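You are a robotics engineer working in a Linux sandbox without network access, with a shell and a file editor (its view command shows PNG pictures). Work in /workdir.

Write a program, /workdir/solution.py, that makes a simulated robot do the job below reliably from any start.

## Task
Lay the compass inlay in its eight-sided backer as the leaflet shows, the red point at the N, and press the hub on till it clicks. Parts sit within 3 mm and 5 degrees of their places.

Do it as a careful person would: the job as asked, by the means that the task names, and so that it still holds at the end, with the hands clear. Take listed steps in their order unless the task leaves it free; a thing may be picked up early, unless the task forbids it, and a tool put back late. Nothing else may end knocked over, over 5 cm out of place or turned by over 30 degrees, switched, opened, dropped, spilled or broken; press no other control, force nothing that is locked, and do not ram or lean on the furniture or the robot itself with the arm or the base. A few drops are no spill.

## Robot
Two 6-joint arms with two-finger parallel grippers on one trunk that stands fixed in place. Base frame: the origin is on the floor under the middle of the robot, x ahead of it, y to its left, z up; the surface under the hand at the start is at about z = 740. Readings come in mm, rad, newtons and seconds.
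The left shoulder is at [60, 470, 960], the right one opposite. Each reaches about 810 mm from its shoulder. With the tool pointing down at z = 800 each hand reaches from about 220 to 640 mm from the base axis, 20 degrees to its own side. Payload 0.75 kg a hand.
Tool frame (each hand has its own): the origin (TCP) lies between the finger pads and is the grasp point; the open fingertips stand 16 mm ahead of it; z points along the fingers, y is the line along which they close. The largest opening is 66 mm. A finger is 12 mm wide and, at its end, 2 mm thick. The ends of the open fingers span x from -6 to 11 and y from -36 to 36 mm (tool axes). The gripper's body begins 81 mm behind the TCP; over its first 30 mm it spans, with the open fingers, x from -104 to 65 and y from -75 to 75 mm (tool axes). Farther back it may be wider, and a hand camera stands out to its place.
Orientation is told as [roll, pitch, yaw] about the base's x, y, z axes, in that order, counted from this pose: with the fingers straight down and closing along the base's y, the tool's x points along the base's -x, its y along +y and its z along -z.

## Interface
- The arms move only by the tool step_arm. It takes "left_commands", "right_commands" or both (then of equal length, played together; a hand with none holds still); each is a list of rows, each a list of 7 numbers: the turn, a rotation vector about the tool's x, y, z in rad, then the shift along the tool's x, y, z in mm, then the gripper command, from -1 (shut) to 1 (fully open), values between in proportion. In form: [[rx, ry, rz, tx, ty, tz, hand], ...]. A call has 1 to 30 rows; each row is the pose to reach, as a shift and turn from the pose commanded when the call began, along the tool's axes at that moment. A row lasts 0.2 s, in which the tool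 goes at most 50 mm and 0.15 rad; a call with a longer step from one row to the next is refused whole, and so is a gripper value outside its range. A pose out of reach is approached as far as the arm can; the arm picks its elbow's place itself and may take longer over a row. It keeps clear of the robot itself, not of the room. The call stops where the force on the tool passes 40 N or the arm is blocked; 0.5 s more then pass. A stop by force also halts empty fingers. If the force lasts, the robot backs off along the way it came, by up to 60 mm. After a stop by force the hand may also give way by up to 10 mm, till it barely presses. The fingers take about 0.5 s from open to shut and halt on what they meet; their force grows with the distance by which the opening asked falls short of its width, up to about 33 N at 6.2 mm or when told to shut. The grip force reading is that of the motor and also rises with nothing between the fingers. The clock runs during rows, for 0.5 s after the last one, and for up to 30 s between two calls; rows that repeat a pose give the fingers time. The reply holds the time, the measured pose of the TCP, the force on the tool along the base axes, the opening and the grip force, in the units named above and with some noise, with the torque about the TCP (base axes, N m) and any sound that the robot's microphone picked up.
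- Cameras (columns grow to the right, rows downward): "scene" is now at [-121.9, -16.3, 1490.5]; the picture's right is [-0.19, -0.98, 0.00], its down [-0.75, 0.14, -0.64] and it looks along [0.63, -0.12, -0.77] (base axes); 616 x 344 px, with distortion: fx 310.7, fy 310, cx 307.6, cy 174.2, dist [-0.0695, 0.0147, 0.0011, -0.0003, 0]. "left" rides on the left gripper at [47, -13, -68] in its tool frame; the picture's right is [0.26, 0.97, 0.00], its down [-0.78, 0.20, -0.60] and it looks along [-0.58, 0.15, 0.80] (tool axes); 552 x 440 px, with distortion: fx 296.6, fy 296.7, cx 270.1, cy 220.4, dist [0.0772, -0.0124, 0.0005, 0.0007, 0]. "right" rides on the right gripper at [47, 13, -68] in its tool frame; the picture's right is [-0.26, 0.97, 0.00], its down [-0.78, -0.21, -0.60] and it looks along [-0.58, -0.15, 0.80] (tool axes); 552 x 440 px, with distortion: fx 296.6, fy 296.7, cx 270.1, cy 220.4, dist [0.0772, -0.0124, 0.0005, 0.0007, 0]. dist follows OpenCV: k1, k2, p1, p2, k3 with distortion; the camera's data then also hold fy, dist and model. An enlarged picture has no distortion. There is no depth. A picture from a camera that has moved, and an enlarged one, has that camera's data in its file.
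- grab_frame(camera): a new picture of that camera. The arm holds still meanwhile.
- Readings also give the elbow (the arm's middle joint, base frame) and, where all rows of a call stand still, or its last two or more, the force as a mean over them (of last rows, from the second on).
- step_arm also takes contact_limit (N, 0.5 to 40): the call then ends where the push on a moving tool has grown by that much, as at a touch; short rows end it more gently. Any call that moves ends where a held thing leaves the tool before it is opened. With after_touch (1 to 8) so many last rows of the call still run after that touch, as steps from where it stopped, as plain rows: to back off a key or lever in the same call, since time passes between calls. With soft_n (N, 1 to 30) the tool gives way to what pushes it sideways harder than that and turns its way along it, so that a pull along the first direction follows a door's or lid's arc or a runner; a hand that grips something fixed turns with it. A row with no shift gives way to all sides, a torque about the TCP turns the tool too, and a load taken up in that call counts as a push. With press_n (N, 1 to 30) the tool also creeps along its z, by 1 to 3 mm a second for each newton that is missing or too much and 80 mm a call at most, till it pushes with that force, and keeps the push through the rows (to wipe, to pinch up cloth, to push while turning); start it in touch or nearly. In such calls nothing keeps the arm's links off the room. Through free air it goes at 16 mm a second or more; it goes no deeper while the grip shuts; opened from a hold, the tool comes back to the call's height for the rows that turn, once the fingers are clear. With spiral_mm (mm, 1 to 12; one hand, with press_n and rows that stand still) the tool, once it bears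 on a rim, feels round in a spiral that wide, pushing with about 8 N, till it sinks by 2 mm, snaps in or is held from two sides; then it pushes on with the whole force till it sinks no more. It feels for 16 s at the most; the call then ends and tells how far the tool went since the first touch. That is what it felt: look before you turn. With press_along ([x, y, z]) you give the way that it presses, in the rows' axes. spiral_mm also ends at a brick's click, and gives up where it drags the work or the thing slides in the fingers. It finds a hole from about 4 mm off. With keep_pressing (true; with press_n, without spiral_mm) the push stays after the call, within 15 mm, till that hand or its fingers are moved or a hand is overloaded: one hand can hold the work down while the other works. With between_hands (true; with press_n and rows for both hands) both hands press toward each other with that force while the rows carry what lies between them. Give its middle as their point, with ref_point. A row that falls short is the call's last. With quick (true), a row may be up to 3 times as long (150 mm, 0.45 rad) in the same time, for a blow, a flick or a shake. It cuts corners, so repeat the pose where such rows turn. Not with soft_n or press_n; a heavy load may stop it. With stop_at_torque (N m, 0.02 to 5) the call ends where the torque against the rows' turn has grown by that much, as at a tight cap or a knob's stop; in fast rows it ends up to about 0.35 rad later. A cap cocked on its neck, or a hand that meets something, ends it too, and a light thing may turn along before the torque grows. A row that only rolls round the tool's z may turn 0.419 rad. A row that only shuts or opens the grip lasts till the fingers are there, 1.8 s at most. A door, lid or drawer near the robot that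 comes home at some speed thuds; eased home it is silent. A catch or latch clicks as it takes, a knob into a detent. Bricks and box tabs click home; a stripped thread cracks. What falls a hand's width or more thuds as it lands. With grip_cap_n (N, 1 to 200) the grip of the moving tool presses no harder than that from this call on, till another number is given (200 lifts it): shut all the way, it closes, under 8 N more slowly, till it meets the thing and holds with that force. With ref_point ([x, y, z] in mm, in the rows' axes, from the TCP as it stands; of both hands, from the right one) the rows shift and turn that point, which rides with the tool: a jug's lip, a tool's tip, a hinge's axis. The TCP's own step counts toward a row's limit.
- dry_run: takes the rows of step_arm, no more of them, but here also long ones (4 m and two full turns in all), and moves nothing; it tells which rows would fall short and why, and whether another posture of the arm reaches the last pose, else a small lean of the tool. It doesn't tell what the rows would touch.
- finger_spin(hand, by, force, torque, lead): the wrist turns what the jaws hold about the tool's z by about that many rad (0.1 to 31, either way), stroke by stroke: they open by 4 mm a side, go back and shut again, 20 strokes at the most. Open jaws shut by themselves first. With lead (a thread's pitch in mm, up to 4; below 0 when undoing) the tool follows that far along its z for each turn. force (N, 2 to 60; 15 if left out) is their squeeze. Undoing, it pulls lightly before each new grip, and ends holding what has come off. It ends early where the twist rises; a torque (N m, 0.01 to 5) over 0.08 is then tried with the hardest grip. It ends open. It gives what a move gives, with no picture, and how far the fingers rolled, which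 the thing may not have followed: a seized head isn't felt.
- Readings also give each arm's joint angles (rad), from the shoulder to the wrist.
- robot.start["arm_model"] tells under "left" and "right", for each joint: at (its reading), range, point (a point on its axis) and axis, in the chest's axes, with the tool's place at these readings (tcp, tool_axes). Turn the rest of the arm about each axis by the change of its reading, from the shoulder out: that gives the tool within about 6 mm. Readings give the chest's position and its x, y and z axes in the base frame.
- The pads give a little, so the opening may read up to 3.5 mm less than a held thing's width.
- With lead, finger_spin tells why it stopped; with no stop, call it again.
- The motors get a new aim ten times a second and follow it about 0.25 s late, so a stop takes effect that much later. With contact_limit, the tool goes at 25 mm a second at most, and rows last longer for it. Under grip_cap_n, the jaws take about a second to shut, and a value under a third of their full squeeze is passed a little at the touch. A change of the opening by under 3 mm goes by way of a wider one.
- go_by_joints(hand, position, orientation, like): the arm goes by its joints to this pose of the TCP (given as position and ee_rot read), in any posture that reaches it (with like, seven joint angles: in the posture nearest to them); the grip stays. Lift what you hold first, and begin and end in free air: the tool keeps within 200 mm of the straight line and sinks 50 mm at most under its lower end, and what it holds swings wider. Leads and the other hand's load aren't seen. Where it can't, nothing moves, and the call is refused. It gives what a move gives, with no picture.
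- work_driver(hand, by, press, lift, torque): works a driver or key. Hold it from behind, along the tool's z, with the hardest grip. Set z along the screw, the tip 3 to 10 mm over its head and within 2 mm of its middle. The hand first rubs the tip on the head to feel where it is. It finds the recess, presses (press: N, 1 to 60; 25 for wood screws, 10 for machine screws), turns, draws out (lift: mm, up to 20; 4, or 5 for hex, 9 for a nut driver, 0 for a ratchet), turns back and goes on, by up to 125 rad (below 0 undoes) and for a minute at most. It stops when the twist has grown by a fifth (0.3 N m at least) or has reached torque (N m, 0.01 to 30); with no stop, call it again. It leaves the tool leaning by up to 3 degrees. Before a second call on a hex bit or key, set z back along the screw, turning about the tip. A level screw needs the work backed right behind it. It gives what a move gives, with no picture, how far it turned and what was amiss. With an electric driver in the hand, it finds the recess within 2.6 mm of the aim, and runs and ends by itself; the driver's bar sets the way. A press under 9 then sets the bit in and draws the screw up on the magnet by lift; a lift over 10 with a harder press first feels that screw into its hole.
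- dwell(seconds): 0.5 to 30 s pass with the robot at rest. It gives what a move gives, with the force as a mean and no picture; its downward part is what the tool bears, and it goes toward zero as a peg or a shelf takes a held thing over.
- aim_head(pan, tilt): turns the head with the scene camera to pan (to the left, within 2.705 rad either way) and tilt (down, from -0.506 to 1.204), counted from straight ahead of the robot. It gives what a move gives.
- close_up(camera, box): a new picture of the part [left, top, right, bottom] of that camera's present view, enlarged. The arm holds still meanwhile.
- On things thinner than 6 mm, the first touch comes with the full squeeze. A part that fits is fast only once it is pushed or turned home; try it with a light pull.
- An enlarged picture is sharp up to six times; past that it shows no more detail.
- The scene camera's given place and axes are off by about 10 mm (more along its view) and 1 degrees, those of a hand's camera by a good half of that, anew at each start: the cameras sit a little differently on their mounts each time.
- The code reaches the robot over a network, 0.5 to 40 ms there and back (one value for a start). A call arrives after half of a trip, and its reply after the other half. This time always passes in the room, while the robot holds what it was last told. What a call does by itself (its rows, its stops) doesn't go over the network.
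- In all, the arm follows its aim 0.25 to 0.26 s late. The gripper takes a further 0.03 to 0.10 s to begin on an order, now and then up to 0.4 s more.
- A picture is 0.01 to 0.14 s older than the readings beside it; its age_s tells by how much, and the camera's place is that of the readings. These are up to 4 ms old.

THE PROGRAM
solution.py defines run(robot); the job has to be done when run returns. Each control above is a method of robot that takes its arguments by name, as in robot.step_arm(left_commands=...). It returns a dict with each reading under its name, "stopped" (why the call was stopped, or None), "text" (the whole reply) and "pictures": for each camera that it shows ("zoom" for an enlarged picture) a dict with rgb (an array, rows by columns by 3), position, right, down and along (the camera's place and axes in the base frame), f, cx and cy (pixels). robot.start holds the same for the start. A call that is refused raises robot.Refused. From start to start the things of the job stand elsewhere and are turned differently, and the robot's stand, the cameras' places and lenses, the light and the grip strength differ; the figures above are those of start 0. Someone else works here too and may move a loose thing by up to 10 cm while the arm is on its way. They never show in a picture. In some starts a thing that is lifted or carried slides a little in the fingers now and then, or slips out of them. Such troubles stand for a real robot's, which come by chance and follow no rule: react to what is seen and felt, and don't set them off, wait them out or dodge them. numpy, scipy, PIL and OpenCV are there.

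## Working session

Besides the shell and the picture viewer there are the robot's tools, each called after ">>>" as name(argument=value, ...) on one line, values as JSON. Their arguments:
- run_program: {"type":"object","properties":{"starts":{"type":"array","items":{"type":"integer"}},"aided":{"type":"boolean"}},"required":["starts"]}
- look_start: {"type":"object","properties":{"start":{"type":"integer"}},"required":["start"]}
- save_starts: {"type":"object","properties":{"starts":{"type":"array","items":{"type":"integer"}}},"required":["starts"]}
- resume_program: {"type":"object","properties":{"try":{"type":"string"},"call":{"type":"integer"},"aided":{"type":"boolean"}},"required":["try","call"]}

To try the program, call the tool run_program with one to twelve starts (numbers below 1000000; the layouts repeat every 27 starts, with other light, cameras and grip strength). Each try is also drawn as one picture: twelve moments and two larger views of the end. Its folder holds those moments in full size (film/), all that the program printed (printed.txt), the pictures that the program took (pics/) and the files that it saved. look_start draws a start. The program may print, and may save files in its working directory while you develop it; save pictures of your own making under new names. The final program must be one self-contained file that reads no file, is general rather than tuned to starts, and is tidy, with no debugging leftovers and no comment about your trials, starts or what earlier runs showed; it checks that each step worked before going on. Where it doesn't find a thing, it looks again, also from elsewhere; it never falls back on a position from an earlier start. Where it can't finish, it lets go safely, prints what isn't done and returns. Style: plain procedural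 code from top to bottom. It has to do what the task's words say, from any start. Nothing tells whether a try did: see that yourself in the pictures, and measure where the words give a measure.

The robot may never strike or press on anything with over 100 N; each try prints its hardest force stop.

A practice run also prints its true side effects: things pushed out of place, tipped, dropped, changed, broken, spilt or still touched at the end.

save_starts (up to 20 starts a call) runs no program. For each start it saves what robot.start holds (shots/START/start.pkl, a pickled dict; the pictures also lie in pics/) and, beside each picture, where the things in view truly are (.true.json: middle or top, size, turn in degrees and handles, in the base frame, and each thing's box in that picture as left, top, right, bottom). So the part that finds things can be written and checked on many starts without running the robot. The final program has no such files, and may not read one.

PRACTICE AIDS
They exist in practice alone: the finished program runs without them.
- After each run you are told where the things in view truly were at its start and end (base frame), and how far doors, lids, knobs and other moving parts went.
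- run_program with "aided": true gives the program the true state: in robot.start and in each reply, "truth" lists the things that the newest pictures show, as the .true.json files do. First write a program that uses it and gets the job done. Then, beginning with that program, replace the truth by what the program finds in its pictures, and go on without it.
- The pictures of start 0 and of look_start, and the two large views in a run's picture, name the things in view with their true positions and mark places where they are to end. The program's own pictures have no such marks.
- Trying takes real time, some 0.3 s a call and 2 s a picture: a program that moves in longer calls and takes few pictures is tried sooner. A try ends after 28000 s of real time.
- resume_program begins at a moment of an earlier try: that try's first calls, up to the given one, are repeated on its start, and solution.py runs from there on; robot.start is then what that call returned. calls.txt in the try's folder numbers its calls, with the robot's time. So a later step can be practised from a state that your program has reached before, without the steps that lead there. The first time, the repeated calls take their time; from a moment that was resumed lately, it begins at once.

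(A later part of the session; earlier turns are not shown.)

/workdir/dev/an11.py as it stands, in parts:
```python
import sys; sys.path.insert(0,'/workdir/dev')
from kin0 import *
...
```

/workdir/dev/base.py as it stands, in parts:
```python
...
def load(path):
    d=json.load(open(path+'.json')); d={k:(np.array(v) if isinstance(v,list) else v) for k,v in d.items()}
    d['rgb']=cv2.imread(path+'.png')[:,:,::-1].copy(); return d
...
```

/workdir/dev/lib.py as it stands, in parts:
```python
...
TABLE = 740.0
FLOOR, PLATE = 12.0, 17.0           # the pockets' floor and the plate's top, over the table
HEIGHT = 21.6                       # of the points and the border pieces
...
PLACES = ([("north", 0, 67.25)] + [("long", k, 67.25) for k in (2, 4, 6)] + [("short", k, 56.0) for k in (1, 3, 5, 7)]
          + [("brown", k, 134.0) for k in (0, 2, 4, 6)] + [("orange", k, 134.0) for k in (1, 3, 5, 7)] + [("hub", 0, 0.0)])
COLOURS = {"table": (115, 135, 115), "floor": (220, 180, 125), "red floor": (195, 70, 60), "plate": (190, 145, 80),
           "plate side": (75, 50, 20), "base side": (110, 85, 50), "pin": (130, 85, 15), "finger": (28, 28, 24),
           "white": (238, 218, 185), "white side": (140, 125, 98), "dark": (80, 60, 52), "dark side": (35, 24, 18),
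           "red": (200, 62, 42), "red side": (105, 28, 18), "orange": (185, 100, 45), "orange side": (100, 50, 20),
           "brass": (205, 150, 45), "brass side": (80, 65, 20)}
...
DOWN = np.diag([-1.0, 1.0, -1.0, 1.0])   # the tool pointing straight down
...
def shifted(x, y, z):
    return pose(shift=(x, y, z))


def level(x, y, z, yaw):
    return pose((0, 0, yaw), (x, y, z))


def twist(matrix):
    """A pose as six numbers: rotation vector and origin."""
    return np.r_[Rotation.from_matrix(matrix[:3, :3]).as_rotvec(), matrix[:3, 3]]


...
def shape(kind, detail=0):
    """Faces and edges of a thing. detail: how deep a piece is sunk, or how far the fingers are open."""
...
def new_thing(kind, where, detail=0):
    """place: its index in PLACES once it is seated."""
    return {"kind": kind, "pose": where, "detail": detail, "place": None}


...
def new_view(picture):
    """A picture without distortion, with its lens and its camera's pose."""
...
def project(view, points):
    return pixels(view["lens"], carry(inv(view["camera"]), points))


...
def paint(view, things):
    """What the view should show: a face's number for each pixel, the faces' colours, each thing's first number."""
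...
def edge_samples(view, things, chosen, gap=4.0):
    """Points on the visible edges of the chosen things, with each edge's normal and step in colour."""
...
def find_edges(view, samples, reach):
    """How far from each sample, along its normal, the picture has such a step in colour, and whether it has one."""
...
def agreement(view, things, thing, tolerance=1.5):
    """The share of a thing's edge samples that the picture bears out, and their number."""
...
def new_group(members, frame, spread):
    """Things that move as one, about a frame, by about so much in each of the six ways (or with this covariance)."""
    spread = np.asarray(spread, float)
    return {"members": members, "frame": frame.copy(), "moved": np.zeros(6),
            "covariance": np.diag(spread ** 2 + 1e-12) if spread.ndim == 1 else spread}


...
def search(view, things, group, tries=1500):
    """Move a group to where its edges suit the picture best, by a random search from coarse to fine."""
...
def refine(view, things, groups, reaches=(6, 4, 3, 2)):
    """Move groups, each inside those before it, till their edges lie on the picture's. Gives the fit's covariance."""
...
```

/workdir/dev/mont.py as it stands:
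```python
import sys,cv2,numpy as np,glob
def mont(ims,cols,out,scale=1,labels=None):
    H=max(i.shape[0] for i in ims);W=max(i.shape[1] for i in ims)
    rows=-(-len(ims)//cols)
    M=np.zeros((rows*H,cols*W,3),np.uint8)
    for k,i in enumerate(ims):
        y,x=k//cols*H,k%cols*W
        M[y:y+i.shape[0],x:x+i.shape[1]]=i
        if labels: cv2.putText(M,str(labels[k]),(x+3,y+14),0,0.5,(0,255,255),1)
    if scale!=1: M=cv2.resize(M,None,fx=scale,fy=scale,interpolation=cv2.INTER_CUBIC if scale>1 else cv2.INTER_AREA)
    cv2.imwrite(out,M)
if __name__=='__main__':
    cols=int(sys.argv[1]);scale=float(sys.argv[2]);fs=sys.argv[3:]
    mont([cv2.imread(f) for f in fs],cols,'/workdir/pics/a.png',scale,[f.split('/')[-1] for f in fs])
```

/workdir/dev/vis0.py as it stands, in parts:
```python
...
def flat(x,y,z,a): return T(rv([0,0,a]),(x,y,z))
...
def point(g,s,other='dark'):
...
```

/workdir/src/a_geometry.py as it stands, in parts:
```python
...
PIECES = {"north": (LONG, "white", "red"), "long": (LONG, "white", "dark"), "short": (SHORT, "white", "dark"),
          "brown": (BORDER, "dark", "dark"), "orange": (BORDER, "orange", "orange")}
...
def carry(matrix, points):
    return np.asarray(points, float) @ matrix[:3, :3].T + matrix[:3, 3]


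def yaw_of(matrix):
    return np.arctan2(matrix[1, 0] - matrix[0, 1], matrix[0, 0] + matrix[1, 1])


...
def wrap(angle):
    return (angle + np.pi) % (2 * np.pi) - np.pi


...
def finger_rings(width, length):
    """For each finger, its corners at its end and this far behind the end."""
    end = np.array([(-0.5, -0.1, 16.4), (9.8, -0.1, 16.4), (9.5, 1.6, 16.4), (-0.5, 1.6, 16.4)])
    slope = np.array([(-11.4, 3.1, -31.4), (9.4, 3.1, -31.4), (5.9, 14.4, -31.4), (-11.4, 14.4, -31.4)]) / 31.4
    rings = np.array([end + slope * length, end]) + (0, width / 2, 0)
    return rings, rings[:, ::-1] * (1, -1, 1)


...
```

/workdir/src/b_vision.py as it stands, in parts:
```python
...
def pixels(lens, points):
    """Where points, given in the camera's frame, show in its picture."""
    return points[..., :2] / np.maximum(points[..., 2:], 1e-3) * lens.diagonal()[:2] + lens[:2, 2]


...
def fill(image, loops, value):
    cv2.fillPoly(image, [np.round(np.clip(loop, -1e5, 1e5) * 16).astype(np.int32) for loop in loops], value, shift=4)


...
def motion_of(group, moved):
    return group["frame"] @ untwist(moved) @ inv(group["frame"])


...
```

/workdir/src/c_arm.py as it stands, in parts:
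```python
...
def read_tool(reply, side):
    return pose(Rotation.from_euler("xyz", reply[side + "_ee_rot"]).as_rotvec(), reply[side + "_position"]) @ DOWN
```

```bash
cd /workdir && cat > src/d_survey.py <<'E'
# ---------------------------------------------------------------- the survey of the table
AREA = ((170.0, 860.0), (-660.0, 660.0))     # x and y that the head camera looks over
ON_TABLE = (0, 0, 0.1, 8, 8, 0)              # how a thing that lies flat may differ from where it was found


def overhead(position, scale):
    """An empty view from this place straight down onto the area, with scale mm to a pixel."""
    (near, far), (right, left) = AREA
    focal, size = (position[2] - TABLE) / scale, (int((far - near) / scale), int((left - right) / scale))
    lens = np.array([[focal, 0, (left - position[1]) / scale], [0, focal, (far - position[0]) / scale], [0, 0, 1]])
    return {"image": np.zeros(size + (3,), np.float32), "lens": lens, "blind": np.ones(size, bool),
            "camera": level(*position, np.pi / 2) @ DOWN}


def mosaic(views, scale):
    """Views from one place, put together as one that looks straight down."""
    whole = overhead(views[0]["camera"][:3, 3], scale)
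    for view in views:
        mapping = whole["lens"] @ whole["camera"][:3, :3].T @ view["camera"][:3, :3] @ inv(view["lens"])
        inner = np.pad(np.uint8(~view["blind"][2:-2, 2:-2]), 2)
        covered = cv2.warpPerspective(inner, mapping, whole["blind"].shape[::-1], flags=cv2.INTER_NEAREST) > 0
        whole["image"][covered] = cv2.warpPerspective(view["image"], mapping, covered.shape[::-1], flags=cv2.INTER_CUBIC)[covered]
        whole["blind"] &= ~covered
    return whole


def cropped(view, middle, radius):
    """The part of a view about a point."""
    low = np.clip(np.round(project(view, middle) - radius), 0, np.array(view["blind"].shape[::-1]) - 2 * radius).astype(int)
    part = np.s_[low[1]:low[1] + 2 * radius, low[0]:low[0] + 2 * radius]
    return dict(view, image=view["image"][part], blind=view["blind"][part], lens=view["lens"] - np.outer([*low, 0], [0, 0, 1]))


def ground(view, at, z):
    """The point at this height that shows at a pixel."""
    ray = view["camera"][:3, :3] @ inv(view["lens"]) @ (*at, 1)
    return view["camera"][:3, 3] + ray * (z - view["camera"][2, 3]) / ray[2]


def greenish(image):
    """Where a picture with evened colours shows the table, in light or in shade."""
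    red, green, blue = cv2.split(cv2.GaussianBlur(image, (0, 0), 1))
    return (green - np.maximum(red, blue) > 0.06 * green) & (green > 50) & (green < 200)


def even_colours(view):
    """Take the light and the camera's cast out of an overhead view, by the table's colour."""
    rows, columns = view["blind"].shape
    view["image"] *= COLOURS["table"] / np.median(view["image"][rows // 10:rows // 10 * 9, columns // 8:columns // 8 * 7], axis=(0, 1))
    for _ in range(2):
        table = cv2.erode(np.float32(greenish(view["image"])), np.ones((5, 5)))[..., None]
        colour, share = (cv2.blur(cv2.blur(source, (rows // 5,) * 2), (rows // 5,) * 2) for source in (view["image"] * table, table))
        view["image"] *= COLOURS["table"] * (share[..., None] + 0.01) / (colour + 0.01 * np.array(COLOURS["table"]))
    return view


def contrast(image):
    """Colours as they stand out from the table's, with shade counting for little."""
    root = np.sqrt(np.maximum(image, 0)) - np.sqrt(np.float32(COLOURS["table"]))
    return np.float32(root - 0.6 * root.mean(-1, keepdims=True))


def best_match(view, parts, middle, radius, roam, turns, free=None):
    """Shift and turn a set of things about a point, to where it explains most of the view: (gain, share, motion)."""
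    window, patch = cropped(view, middle, radius + roam), cropped(view, middle, radius)
    seen = contrast(window["image"]) * (1 if free is None else cropped(dict(view, blind=free), middle, radius + roam)["blind"][..., None])
    best = (-np.inf, 0, np.eye(4))
    for angle in np.linspace(0, 2 * np.pi, turns, endpoint=False):
        motion = level(*middle, angle) @ shifted(*-middle)
        labels, colours, _ = paint(patch, [dict(part, pose=motion @ part["pose"]) for part in parts])
        model = cv2.GaussianBlur(contrast(colours)[labels], (0, 0), 0.8)
        gains = 2 * cv2.matchTemplate(seen, model, cv2.TM_CCORR) - (model ** 2).sum()
        if gains.max() > best[0]:
            corner = np.array(np.unravel_index(gains.argmax(), gains.shape)[::-1])
            shift = ground(window, project(patch, middle) + corner, middle[2]) - middle
            best = (gains.max(), gains.max() / (model ** 2).sum(), shifted(*shift) @ motion)
    return best


def settle(view, things, members, spread):
    """Fit things that move as one to a view."""
    group = new_group(members, level(*members[0]["pose"][:3, 3], 0), spread)
    search(view, things, group, 400)
    refine(view, things, [group], (4, 3, 2))


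def find_backer(view, rough, assembly):
    """Move the backer, with what sits in it, to where it is in the view."""
    solid = cv2.morphologyEx(np.uint8(~greenish(rough["image"]) & (rough["image"][..., 0] > 1.25 * rough["image"][..., 2])),
                             cv2.MORPH_CLOSE, np.ones((5, 5), np.uint8))
    depth = cv2.distanceTransform(np.pad(solid, 1), cv2.DIST_L2, 5)[1:-1, 1:-1]
    middle = ground(rough, np.unravel_index(depth.argmax(), depth.shape)[::-1], TABLE + PLATE)
    for motion in (shifted(*(middle - assembly[0]["pose"][:3, 3])[:2], 0), None):
        motion = best_match(rough, assembly, middle, 92, 25, 72)[2] if motion is None else motion
        for thing in assembly:
            thing["pose"] = motion @ thing["pose"]
    settle(view, assembly, assembly, (0, 0, 0.04, 5, 5, 0))


def find_pieces(view, rough, things, wanted):
    """Add to things those of the wanted kinds that account for what else stands out from the table."""
    wanted = list(wanted)
    free = cv2.dilate(np.uint8(paint(rough, things)[0] > 0), np.ones((3, 3))) == 0
    table = cv2.morphologyEx(np.uint8(greenish(rough["image"])), cv2.MORPH_OPEN, np.ones((3, 3)))
    surface = np.zeros_like(table)
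    cv2.fillPoly(surface, [cv2.convexHull(max(cv2.findContours(table, cv2.RETR_EXTERNAL, cv2.CHAIN_APPROX_SIMPLE)[0], key=cv2.contourArea))], 1)
    open_ = cv2.erode(surface, np.ones((9, 9))) & ~table & free
    offers = []
    while True:
        depth = cv2.distanceTransform(open_, cv2.DIST_L2, 3)
        if depth.max() < 3.5:
            break
        at = np.unravel_index(depth.argmax(), depth.shape)[::-1]
        middle = ground(rough, at, TABLE + HEIGHT / 2)
        matches = [(best_match(rough, [new_thing(kind, level(*middle[:2], TABLE, 0))], middle, 42, 24, 1 if kind == "hub" else 36, free), kind)
                   for kind in set(wanted)]
        (gain, share, motion), kind = max(matches, key=lambda match: match[0][0])
        cv2.circle(open_, tuple(map(int, at)), int(depth.max()) + 4, 0, -1)
        if share > 0.25:
            piece = new_thing(kind, motion @ level(*middle[:2], TABLE, 0))
            open_ &= cv2.dilate(np.uint8(paint(rough, [piece])[0] > 0), np.ones((7, 7))) == 0
            settle(view, [piece], [piece], (0, 0, 0.06 * (kind != "hub"), 3, 3, 0))
            offers.append((agreement(view, [piece], piece, 2)[0], share, piece))
    return offers


E
cat > dev/mk.sh <<'E'
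cd /workdir/src && cat [a-y]_*.py > ../dev/lib.py
E
sh dev/mk.sh
cat > dev/dbg.py <<'E'
import sys; sys.path.insert(0,'/workdir/dev')
from lib import *
from mont import mont
import pickle,json,time
np.set_printoptions(suppress=True,precision=2,linewidth=200)
def draw(view,things,s=1,chosen=None,tol=1.5):
    im=cv2.resize(np.clip(view['image'],0,255).astype(np.uint8)[:,:,::-1],None,fx=s,fy=s,interpolation=cv2.INTER_CUBIC)
    if things:
        sm,_=edge_samples(view,things,chosen or things)
        if len(sm['at']):
            off,ok=find_edges(view,sm,tol+1)
            for x,o in zip((sm['at']+.5)*s-.5,ok&(abs(off)<tol)): cv2.circle(im,tuple(np.round(x).astype(int)),1 if s>=1 else 0,(0,255,0) if o else (255,0,255),-1)
    return im
KIND={'north point':'north','long point':'long','short point':'short','brown border piece':'brown','orange border piece':'orange','gold hub':'hub'}
def true_things(tr):
    return [new_thing(KIND[t['name']],level(t['centre'][0],t['centre'][1],740,np.radians(t['yaw']+90))) for t in tr if t['name'] in KIND]
E
cat > dev/t_survey.py <<'E'
from dbg import *
ims=[]
for s in map(int,sys.argv[1:]):
    log,rec,st=pickle.load(open(f'/workdir/runs/012_start{s}/log.pkl','rb'))
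    views=[new_view(l['pic']) for l in log if l['cam']=='scene']
    t0=time.time()
    view=even_colours(mosaic(views,1.));rough=even_colours(mosaic(views,2.))
    B=new_thing('backer',level(0,0,TABLE,0));find_backer(view,rough,[B]);t1=time.time()
    offers=find_pieces(view,rough,[B],[p[0] for p in PLACES])
    print(s,twist(B['pose']),agreement(view,[B],B),t1-t0,time.time()-t1)
    print(' '.join('%s %.2f %.2f;'%(p['kind'],a,b) for a,b,p in sorted(offers,key=lambda o:-o[0])))
    ims.append(draw(view,[B]+[o[2] for o in offers]))
mont(ims,1,'/workdir/pics/a.png')
E
cd dev && python3 t_survey.py 0 5
```

```text
0 [  0.    -0.     0.02 575.25  12.05 740.  ] (np.float64(0.6146660439047175), 2141) 1.158339023590088 20.201377153396606
orange 1.00 0.79; brown 1.00 0.86; brown 1.00 0.76; brown 1.00 0.84; long 1.00 0.97; north 1.00 0.67; long 1.00 0.94; brown 1.00 0.76; short 1.00 0.56; long 1.00 0.61; north 1.00 0.81; orange 1.00 1.01; orange 0.99 0.89; orange 0.99 0.98; hub 0.99 0.49; short 0.99 0.79; long 0.98 0.86; short 0.98 0.93; short 0.96 0.98; orange 0.60 0.84; short 0.51 0.92; north 0.37 1.28; north 0.32 1.34; long 0.28 1.49; long 0.27 0.39; long 0.22 1.21; long 0.21 1.34; long 0.20 0.97; long 0.19 1.22; long 0.16 1.57;
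5 [ -0.     0.    -0.   536.9  -49.61 740.  ] (np.float64(0.38507167572911516), 2023) 1.1435999870300293 24.08774709701538
short 1.00 0.81; long 0.99 0.83; north 0.99 0.72; short 0.99 0.70; short 0.99 0.85; short 0.99 0.66; long 0.96 0.93; long 0.94 0.84; orange 0.94 0.86; brown 0.94 0.74; orange 0.92 0.86; brown 0.91 0.76; brown 0.90 0.74; orange 0.90 0.86; orange 0.90 0.97; hub 0.88 0.65; brown 0.85 0.85; short 0.49 0.43; short 0.46 1.16; long 0.36 1.36; brown 0.35 0.49; long 0.35 1.38; brown 0.34 0.49; brown 0.34 0.54; long 0.32 1.35; brown 0.31 0.37; brown 0.31 0.32; long 0.27 0.74; long 0.26 0.70; long 0.25 0.31; long 0.24 1.11; long 0.23 0.83; long 0.23 1.34; long 0.22 0.75; long 0.17 1.85; north 0.17 1.67; north 0.16 1.11;
```

View /workdir/pics/a.png

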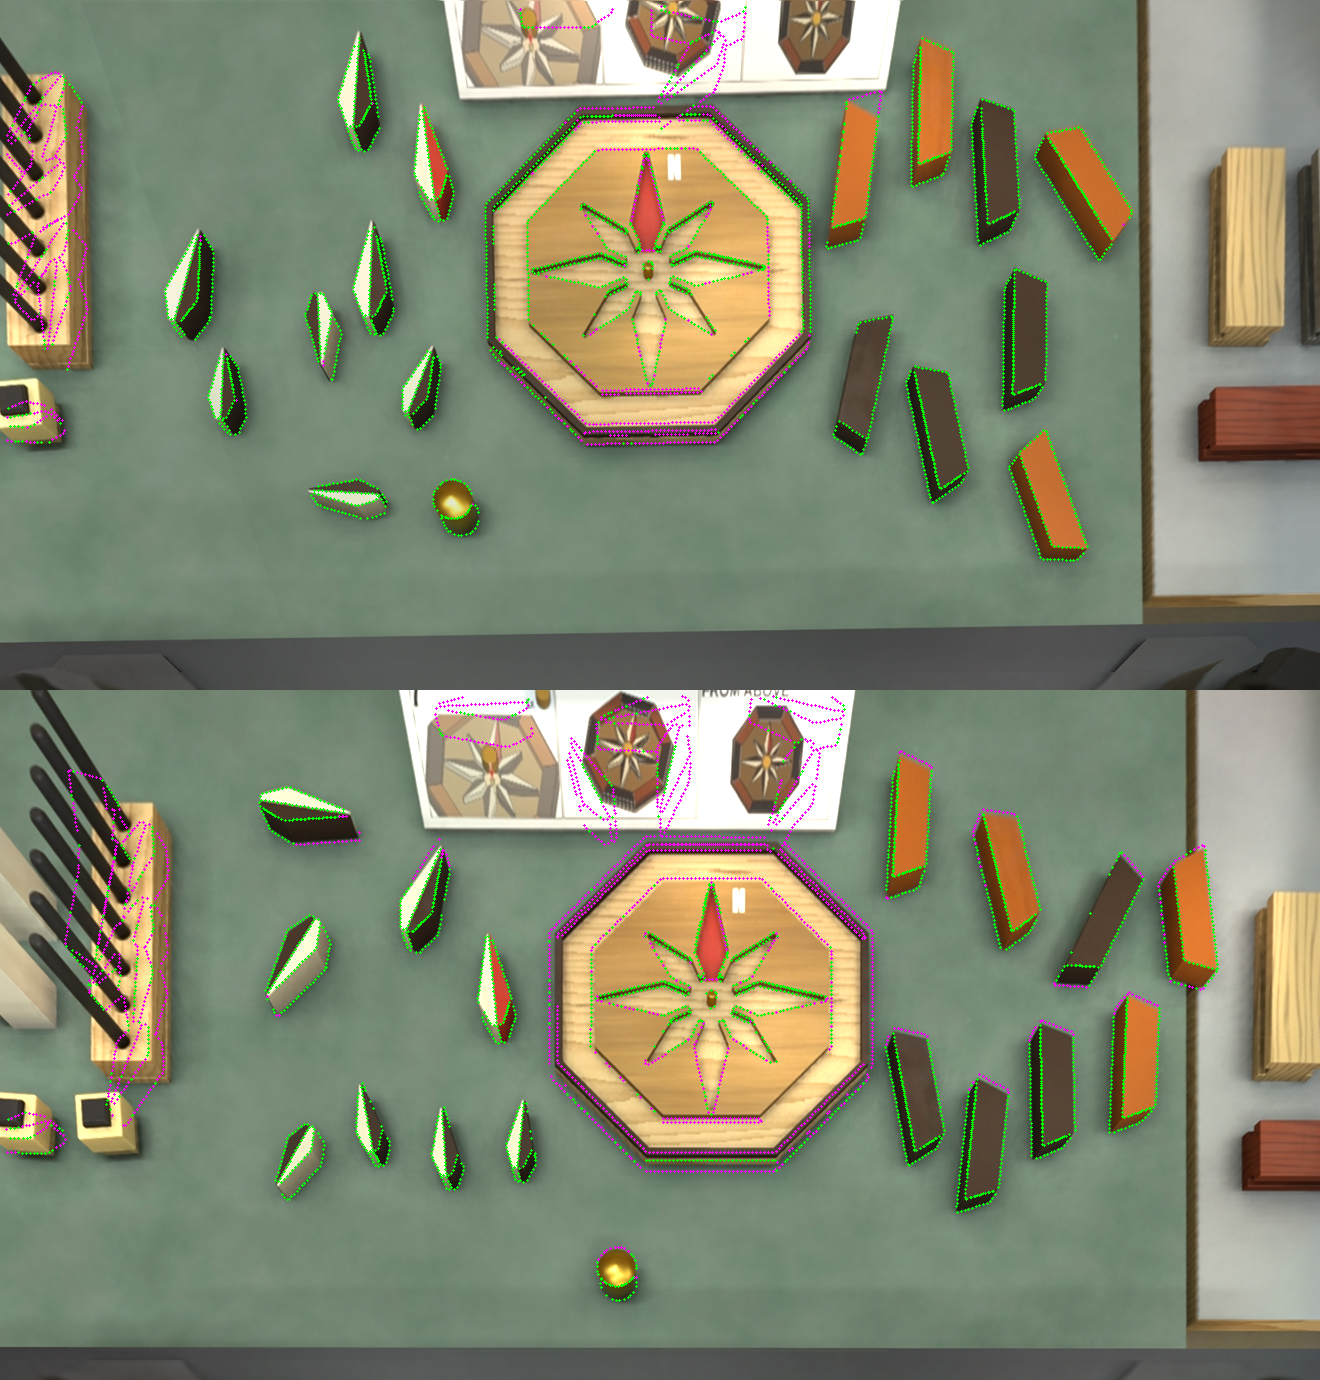

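```bash
cd /workdir && python3 - <<'E'
s=open('src/d_survey.py').read()
s=s[:s.index('def find_backer')]
s+='''def hand_to_camera(view, group):
    """Put a group back, and move the camera so that it sees the same."""
    back = inv(motion_of(group, group["moved"]))
    view["camera"] = back @ view["camera"]
    for thing in group["members"]:
        thing["pose"] = back @ thing["pose"]


def true_up(view, things, reaches):
    """Correct an overhead view's tilt and height by the known sizes of things that lie flat."""
    whole = new_group(things, shifted(500, 0, TABLE), (0.02, 0.02, 0, 0, 0, 15))
    refine(view, things, [whole] + [new_group([thing], thing["pose"], (0, 0, 0.05 * (thing["kind"] != "hub"), 30, 30, 0))
                                    for thing in things], reaches)
    hand_to_camera(view, whole)


def find_backer(view, rough, assembly):
    """Move the backer, with what sits in it, to where it is in the view."""
    warm = np.uint8(~greenish(rough["image"]) & (rough["image"][..., 0] > 1.25 * rough["image"][..., 2]))
    depth = cv2.distanceTransform(np.pad(cv2.morphologyEx(warm, cv2.MORPH_CLOSE, np.ones((7, 7))), 1), cv2.DIST_L2, 5)[1:-1, 1:-1]
    middle = ground(rough, np.unravel_index(depth.argmax(), depth.shape)[::-1], TABLE + PLATE)
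    move_things(assembly, shifted(*(middle - assembly[0]["pose"][:3, 3])[:2], 0))
    move_things(assembly, best_match(rough, assembly, middle, 92, 25, 72)[2])
    settle(view, assembly, assembly, (0, 0, 0.04, 5, 5, 0))


def misfit(view, piece, middle):
    """How much of the view about a point the piece leaves unexplained."""
    patch = cropped(view, middle, 100)
    labels, colours, _ = paint(patch, [piece])
    return ((contrast(patch["image"]) - cv2.GaussianBlur(contrast(colours)[labels], (0, 0), 1)) ** 2).sum()


def identify(view, rough, free, middle, kinds):
    """The piece of one of these kinds that lies about a point, or None."""
    pieces = []
    for kind in kinds:
        start = new_thing(kind, level(*middle[:2], TABLE, 0))
        gain, share, motion = best_match(rough, [start], middle, 42, 24, 1 if kind == "hub" else 36, free)
        if share > 0.2:
            pieces.append((gain, new_thing(kind, motion @ start["pose"])))
    pieces = [piece for gain, piece in pieces if gain > 0.6 * max(gain for gain, _ in pieces)]
    pieces += [new_thing(piece["kind"], piece["pose"] @ level(0, 0, 0, np.pi)) for piece in pieces if piece["kind"] in ("brown", "orange")]
    for piece in pieces:
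        settle(view, [piece], [piece], (0, 0, 0.06 * (piece["kind"] != "hub"), 3, 3, 0))
    pieces = [piece for piece in pieces if agreement(view, [piece], piece, 2)[0] > 0.75]
    return min(pieces, key=lambda piece: misfit(view, piece, pieces[0]["pose"][:3, 3]), default=None)


def shown(view, things, margin):
    """Where in a view the things show, and so many pixels around them."""
    return cv2.dilate(np.uint8(paint(view, things)[0] > 0), np.ones((2 * margin + 1,) * 2)) > 0


def find_pieces(view, rough, things, wanted):
    """Add to things those of the wanted kinds that account for what else stands out from the table."""
    table = cv2.morphologyEx(np.uint8(greenish(rough["image"])), cv2.MORPH_OPEN, np.ones((3, 3)))
    surface = cv2.fillConvexPoly(np.zeros_like(table), cv2.convexHull(cv2.findNonZero(cv2.erode(table, np.ones((15, 15))))), 1)
    unexplained, wanted = surface & ~table & ~shown(rough, things, 3), list(wanted)
    alone = cv2.blur(np.float32(table | shown(rough, things, 3)), (41, 41))
    while wanted:
        depth = cv2.distanceTransform(unexplained, cv2.DIST_L2, 3)
        promise = np.minimum(depth, 8) * (depth > 3.5) * alone ** 2
        if promise.max() < 0.5:
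            break
        at = np.unravel_index(promise.argmax(), depth.shape)[::-1]
        piece = identify(view, rough, ~shown(rough, things, 1), ground(rough, at, TABLE + HEIGHT / 2), sorted(set(wanted) | twins(wanted)))
        cv2.circle(unexplained, tuple(map(int, at)), 14, 0, -1)
        if piece is not None and piece["kind"] in wanted:
            wanted.remove(piece["kind"])
            things.append(piece)
            unexplained &= ~shown(rough, [piece], 3)


def twins(kinds):
    """The kinds that differ from these by their colour alone."""
    return {other for kind in kinds if kind in PIECES for other in PIECES if PIECES[other][0] == PIECES[kind][0]}


'''
open('src/d_survey.py','w').write(s)
s=open('src/a_geometry.py').read()
s+='''def move_things(things, motion):
    for thing in things:
        thing["pose"] = motion @ thing["pose"]


'''
open('src/a_geometry.py','w').write(s)
E
sh dev/mk.sh
cat > dev/t_survey.py <<'E'
from dbg import *
ims=[]
for s in map(int,sys.argv[1:]):
    log,rec,st=pickle.load(open(f'/workdir/runs/012_start{s}/log.pkl','rb'))
    views=[new_view(l['pic']) for l in log if l['cam']=='scene']
    t0=time.time()
    view=even_colours(mosaic(views,1.));rough=even_colours(mosaic(views,2.))
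    B=new_thing('backer',level(0,0,TABLE,0));find_backer(view,rough,[B]);true_up(view,[B],(8,6,4,3,2));rough['camera']=view['camera']
    things=[B];find_pieces(view,rough,things,[p[0] for p in PLACES]);true_up(view,things,(3,2,2))
    T=true_things(json.load(open(f'/workdir/shots/{s}/pics/000_scene.true.json'))['things'])
    pairs=[(min([t for t in things if t['kind']==u['kind']],key=lambda t:norm(t['pose'][:3,3]-u['pose'][:3,3])),u) for u in T]
    a=np.array([p[0]['pose'][:2,3] for p in pairs])@[1,1j];b=np.array([p[1]['pose'][:2,3] for p in pairs])@[1,1j]
    k=((b-b.mean())*(a-a.mean()).conj()).sum();r=k/abs(k);e=(a-a.mean())*r+b.mean()-b
    print(s,len(things),'%.1fs'%(time.time()-t0),twist(B['pose'])[2:5],'agree %.2f min %.2f'%(agreement(view,things,B)[0],min(agreement(view,things,t,2)[0] for t in things)),'shift',np.round(a.mean()-b.mean()),'rot %.2f scale %.4f'%(np.degrees(np.angle(r)),abs(k)/(abs(a-a.mean())**2).sum()),'err rms %.1f max %.1f'%(np.sqrt((abs(e)**2).mean()),abs(e).max()),'yaw %.1f'%max(abs(np.degrees(wrap(yaw_of(t['pose'])+np.angle(r)-yaw_of(u['pose'])))) for t,u in pairs))
    t=b.mean()-a.mean()*r;G=level(t.real,t.imag,0,np.angle(r))
    pickle.dump((things,G,view['camera']),open(f'/workdir/runs/012_start{s}/map.pkl','wb'))
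    ims.append(draw(view,things,.6))
mont(ims,2,'/workdir/pics/a.png')
E
cd dev && (python3 t_survey.py 0 1 2 3 4 & python3 t_survey.py 5 6 7 8 9; wait)
```

```text
0 18 16.3s [  0.02 571.29  11.93] agree 0.94 min 0.97 shift (9+12j) rot -0.91 scale 1.0008 err rms 0.5 max 1.0 yaw 0.6
1 18 16.3s [ -0.01 558.32 -12.19] agree 0.95 min 0.96 shift (-4-12j) rot 0.55 scale 1.0010 err rms 0.5 max 0.9 yaw 0.5
2 18 14.6s [ -0.   568.37  -8.06] agree 0.94 min 0.96 shift (6-8j) rot 0.25 scale 1.0010 err rms 0.6 max 1.2 yaw 0.5
3 18 24.4s [  0.   571.57 -57.21] agree 0.95 min 0.94 shift (9-7j) rot -0.09 scale 1.0004 err rms 0.4 max 0.7 yaw 0.4
4 18 14.8s [ -0.01 573.71   2.71] agree 0.95 min 0.97 shift (12+3j) rot 0.47 scale 1.0012 err rms 0.6 max 0.9 yaw 0.5
5 17 28.5s [ -0.   555.99 -51.57] agree 0.94 min 0.97 shift (-16+2j) rot 1.96 scale 1.0089 err rms 36.3 max 134.0 yaw 173.6
6 18 16.1s [  0.01 578.14   3.09] agree 0.93 min 0.95 shift (16+3j) rot -0.27 scale 1.0007 err rms 0.5 max 1.0 yaw 0.6
7 18 22.0s [  0.01 559.64  -2.56] agree 0.93 min 0.95 shift (-3-3j) rot -0.34 scale 1.0010 err rms 0.6 max 0.9 yaw 0.5
8 18 13.9s [ -0.01 565.98  23.39] agree 0.94 min 0.95 shift (4-26j) rot 0.66 scale 1.0012 err rms 0.6 max 0.9 yaw 0.5
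9 18 15.5s [  0.01 582.63   2.16] agree 0.93 min 0.95 shift (20+2j) rot -0.42 scale 1.0006 err rms 0.5 max 0.9 yaw 0.7
```

```bash
cd /workdir && sed -i 's/cv2.findNonZero(cv2.erode(table, np.ones((15, 15))))/cv2.findNonZero(cv2.morphologyEx(table, cv2.MORPH_OPEN, np.ones((15, 15))))/' src/d_survey.py && cat > src/e_hand.py <<'E'
# ---------------------------------------------------------------- the hand cameras
def true_mount(picture, tool, width):
    """Where the camera truly sits on the tool, from how the fingers show in its picture."""
    view, best = new_view(picture), (-1, None)
    for _ in range(4):
        fingers = new_thing("fingers", np.eye(4), width)
        trial = dict(view, camera=inv(tool) @ view["camera"])
        group = new_group([fingers], trial["camera"], (0.007, 0.007, 0.007, 4, 4, 4))
        search(trial, [fingers], group)
        refine(trial, [fingers], [group], (5, 4, 3, 2, 2))
        hand_to_camera(trial, group)
        best = max(best, (agreement(trial, [fingers], fingers)[0], trial["camera"]), key=lambda pair: pair[0])
    return best


def finger_shadow(lens, size, mount, width):
    """Where the fingers hide the picture."""
    mask = np.zeros(size, np.uint8)
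    for rings in finger_rings(width, 62):
        fill(mask, [cv2.convexHull(np.float32(pixels(lens, carry(inv(mount), rings.reshape(-1, 3)))))[:, 0]], 1)
    return cv2.dilate(mask, np.ones((11, 11))) > 0


E
sh dev/mk.sh; cd dev; python3 t_survey.py 5; cat > t_mount.py <<'E'
from dbg import *
ims=[]
for s in range(20):
    st=pickle.load(open(f'/workdir/shots/{s}/start.pkl','rb'))
    for h in SIDES:
        t0=time.time();p=st['pictures'][h];tool=read_tool(st,h);a,M=true_mount(p,tool,66)
        v=new_view(p);nom=inv(tool)@v['camera'];e=twist(inv(nom)@M)
        print(s,h,'%.2f %.1fs'%(a,time.time()-t0),np.degrees(e[:3]),e[3:])
        v['camera']=M;v['image'][finger_shadow(v['lens'],v['blind'].shape,M,66)]+=(0,0,50)
        ims.append((a,draw(v,[new_thing('fingers',np.eye(4),66)],1)))
ims.sort(key=lambda x:x[0]);mont([i[1] for i in ims[:5]+ims[-1:]],3,'/workdir/pics/a.png')
E
python3 t_mount.py
```

```text
5 18 19.7s [ -0.   556.02 -51.58] agree 0.94 min 0.97 shift (-6-2j) rot 0.09 scale 1.0001 err rms 0.4 max 0.7 yaw 0.5
0 left 0.57 0.9s [-0.12  0.11 -0.02] [-0.5   3.93 -8.03]
0 right 0.58 0.9s [ 0.05 -0.09  0.46] [ 0.52 -0.18 -1.09]
1 left 0.59 0.9s [-0.16  0.08  0.33] [ 1.    4.76 -2.99]
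1 right 0.62 0.9s [-0.43  0.17 -0.23] [-4.01 -3.97 10.12]
2 left 0.59 0.9s [-0.05  0.14  0.09] [ 3.64 -0.63  1.27]
2 right 0.60 0.9s [-0.04  0.18  0.23] [ 4.8  -0.29  3.15]
3 left 0.63 0.9s [ 0.17  0.17 -0.44] [-4.27  1.33 -6.09]
3 right 0.61 0.9s [-0.37 -0.2  -0.36] [ 1.32 -0.81  5.24]
4 left 0.56 0.9s [-0.58  0.07 -0.4 ] [ 2.41  0.51 17.29]
4 right 0.58 0.9s [-0.03 -0.02  0.27] [  3.86   0.28 -10.76]
5 left 0.55 0.9s [-0.21  0.29  0.05] [ 4.05  5.17 -4.99]
5 right 0.51 0.9s [-0.02  0.05  0.16] [ 5.51 -1.64 16.35]
6 left 0.53 0.9s [ 0.07  0.09 -0.45] [-2.73  6.91  0.31]
6 right 0.58 0.9s [0.08 0.24 0.53] [ 3.36  0.85 -4.78]
7 left 0.60 0.9s [-0.13  0.5  -0.24] [ 0.69 -0.62  5.98]
7 right 0.66 0.9s [-0.11 -0.22  0.13] [-4.01 -2.15 11.94]
8 left 0.53 0.9s [ 0.26  0.34 -0.39] [-4.25  4.78  1.64]
8 right 0.60 0.9s [ 0.   -0.    0.89] [ 2.08  1.54 -4.33]
9 left 0.62 0.9s [0.19 0.11 0.08] [ 5.72 -1.45  1.53]
9 right 0.58 0.9s [-0.05  0.07  0.51] [-5.87 -3.96 -3.57]
10 left 0.61 0.9s [0.11 0.03 0.02] [ 6.38  0.33 -1.93]
10 right 0.62 0.9s [ 0.08 -0.03  0.02] [-5.58 -0.07 -9.4 ]
11 left 0.56 0.9s [-0.19  0.03 -0.  ] [3.27 4.03 9.49]
11 right 0.63 0.9s [ 0.25  0.05 -0.08] [-0.75 -2.65  3.44]
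12 left 0.59 0.8s [0.04 0.35 0.18] [0.31 2.89 2.92]
12 right 0.55 0.9s [-0.04 -0.15  0.17] [-2.71 -0.8   1.57]
13 left 0.62 0.8s [ 0.06  0.28 -0.02] [-2.7  -2.63  0.11]
13 right 0.60 0.9s [ 0.09 -0.11  0.9 ] [-0.88  1.03 -6.18]
14 left 0.64 0.9s [ 0.13 -0.07 -0.02] [-1.52 -4.63 -0.52]
14 right 0.61 0.9s [ 0.21 -0.07 -0.24] [-0.19 -5.43 -7.41]
15 left 0.64 0.9s [-0.28 -0.14  0.27] [0.2  0.14 1.89]
15 right 0.61 0.8s [-0.01 -0.06 -0.6 ] [-3.8  -3.45 -1.11]
16 left 0.60 0.8s [-0.01 -0.12 -0.11] [-5.32  1.74 -6.22]
16 right 0.62 0.8s [-0.   -0.14  0.12] [ 0.3  -1.89  7.26]
17 left 0.60 0.9s [-0.17  0.13 -0.61] [-0.98  3.52 -7.64]
17 right 0.62 0.9s [0.16 0.16 0.42] [ 5.22 -5.72  7.44]
18 left 0.63 0.9s [ 0.13 -0.11 -0.07] [ -5.46 -14.24  -7.66]
18 right 0.63 0.9s [-0.49 -0.05  0.51] [ 2.34 -2.52  8.01]
19 left 0.60 0.9s [-0.07  0.33 -0.39] [ 2.12 11.85 -4.52]
19 right 0.63 0.8s [ 0.23 -0.07 -0.17] [-1.9  -4.78  5.31]
```

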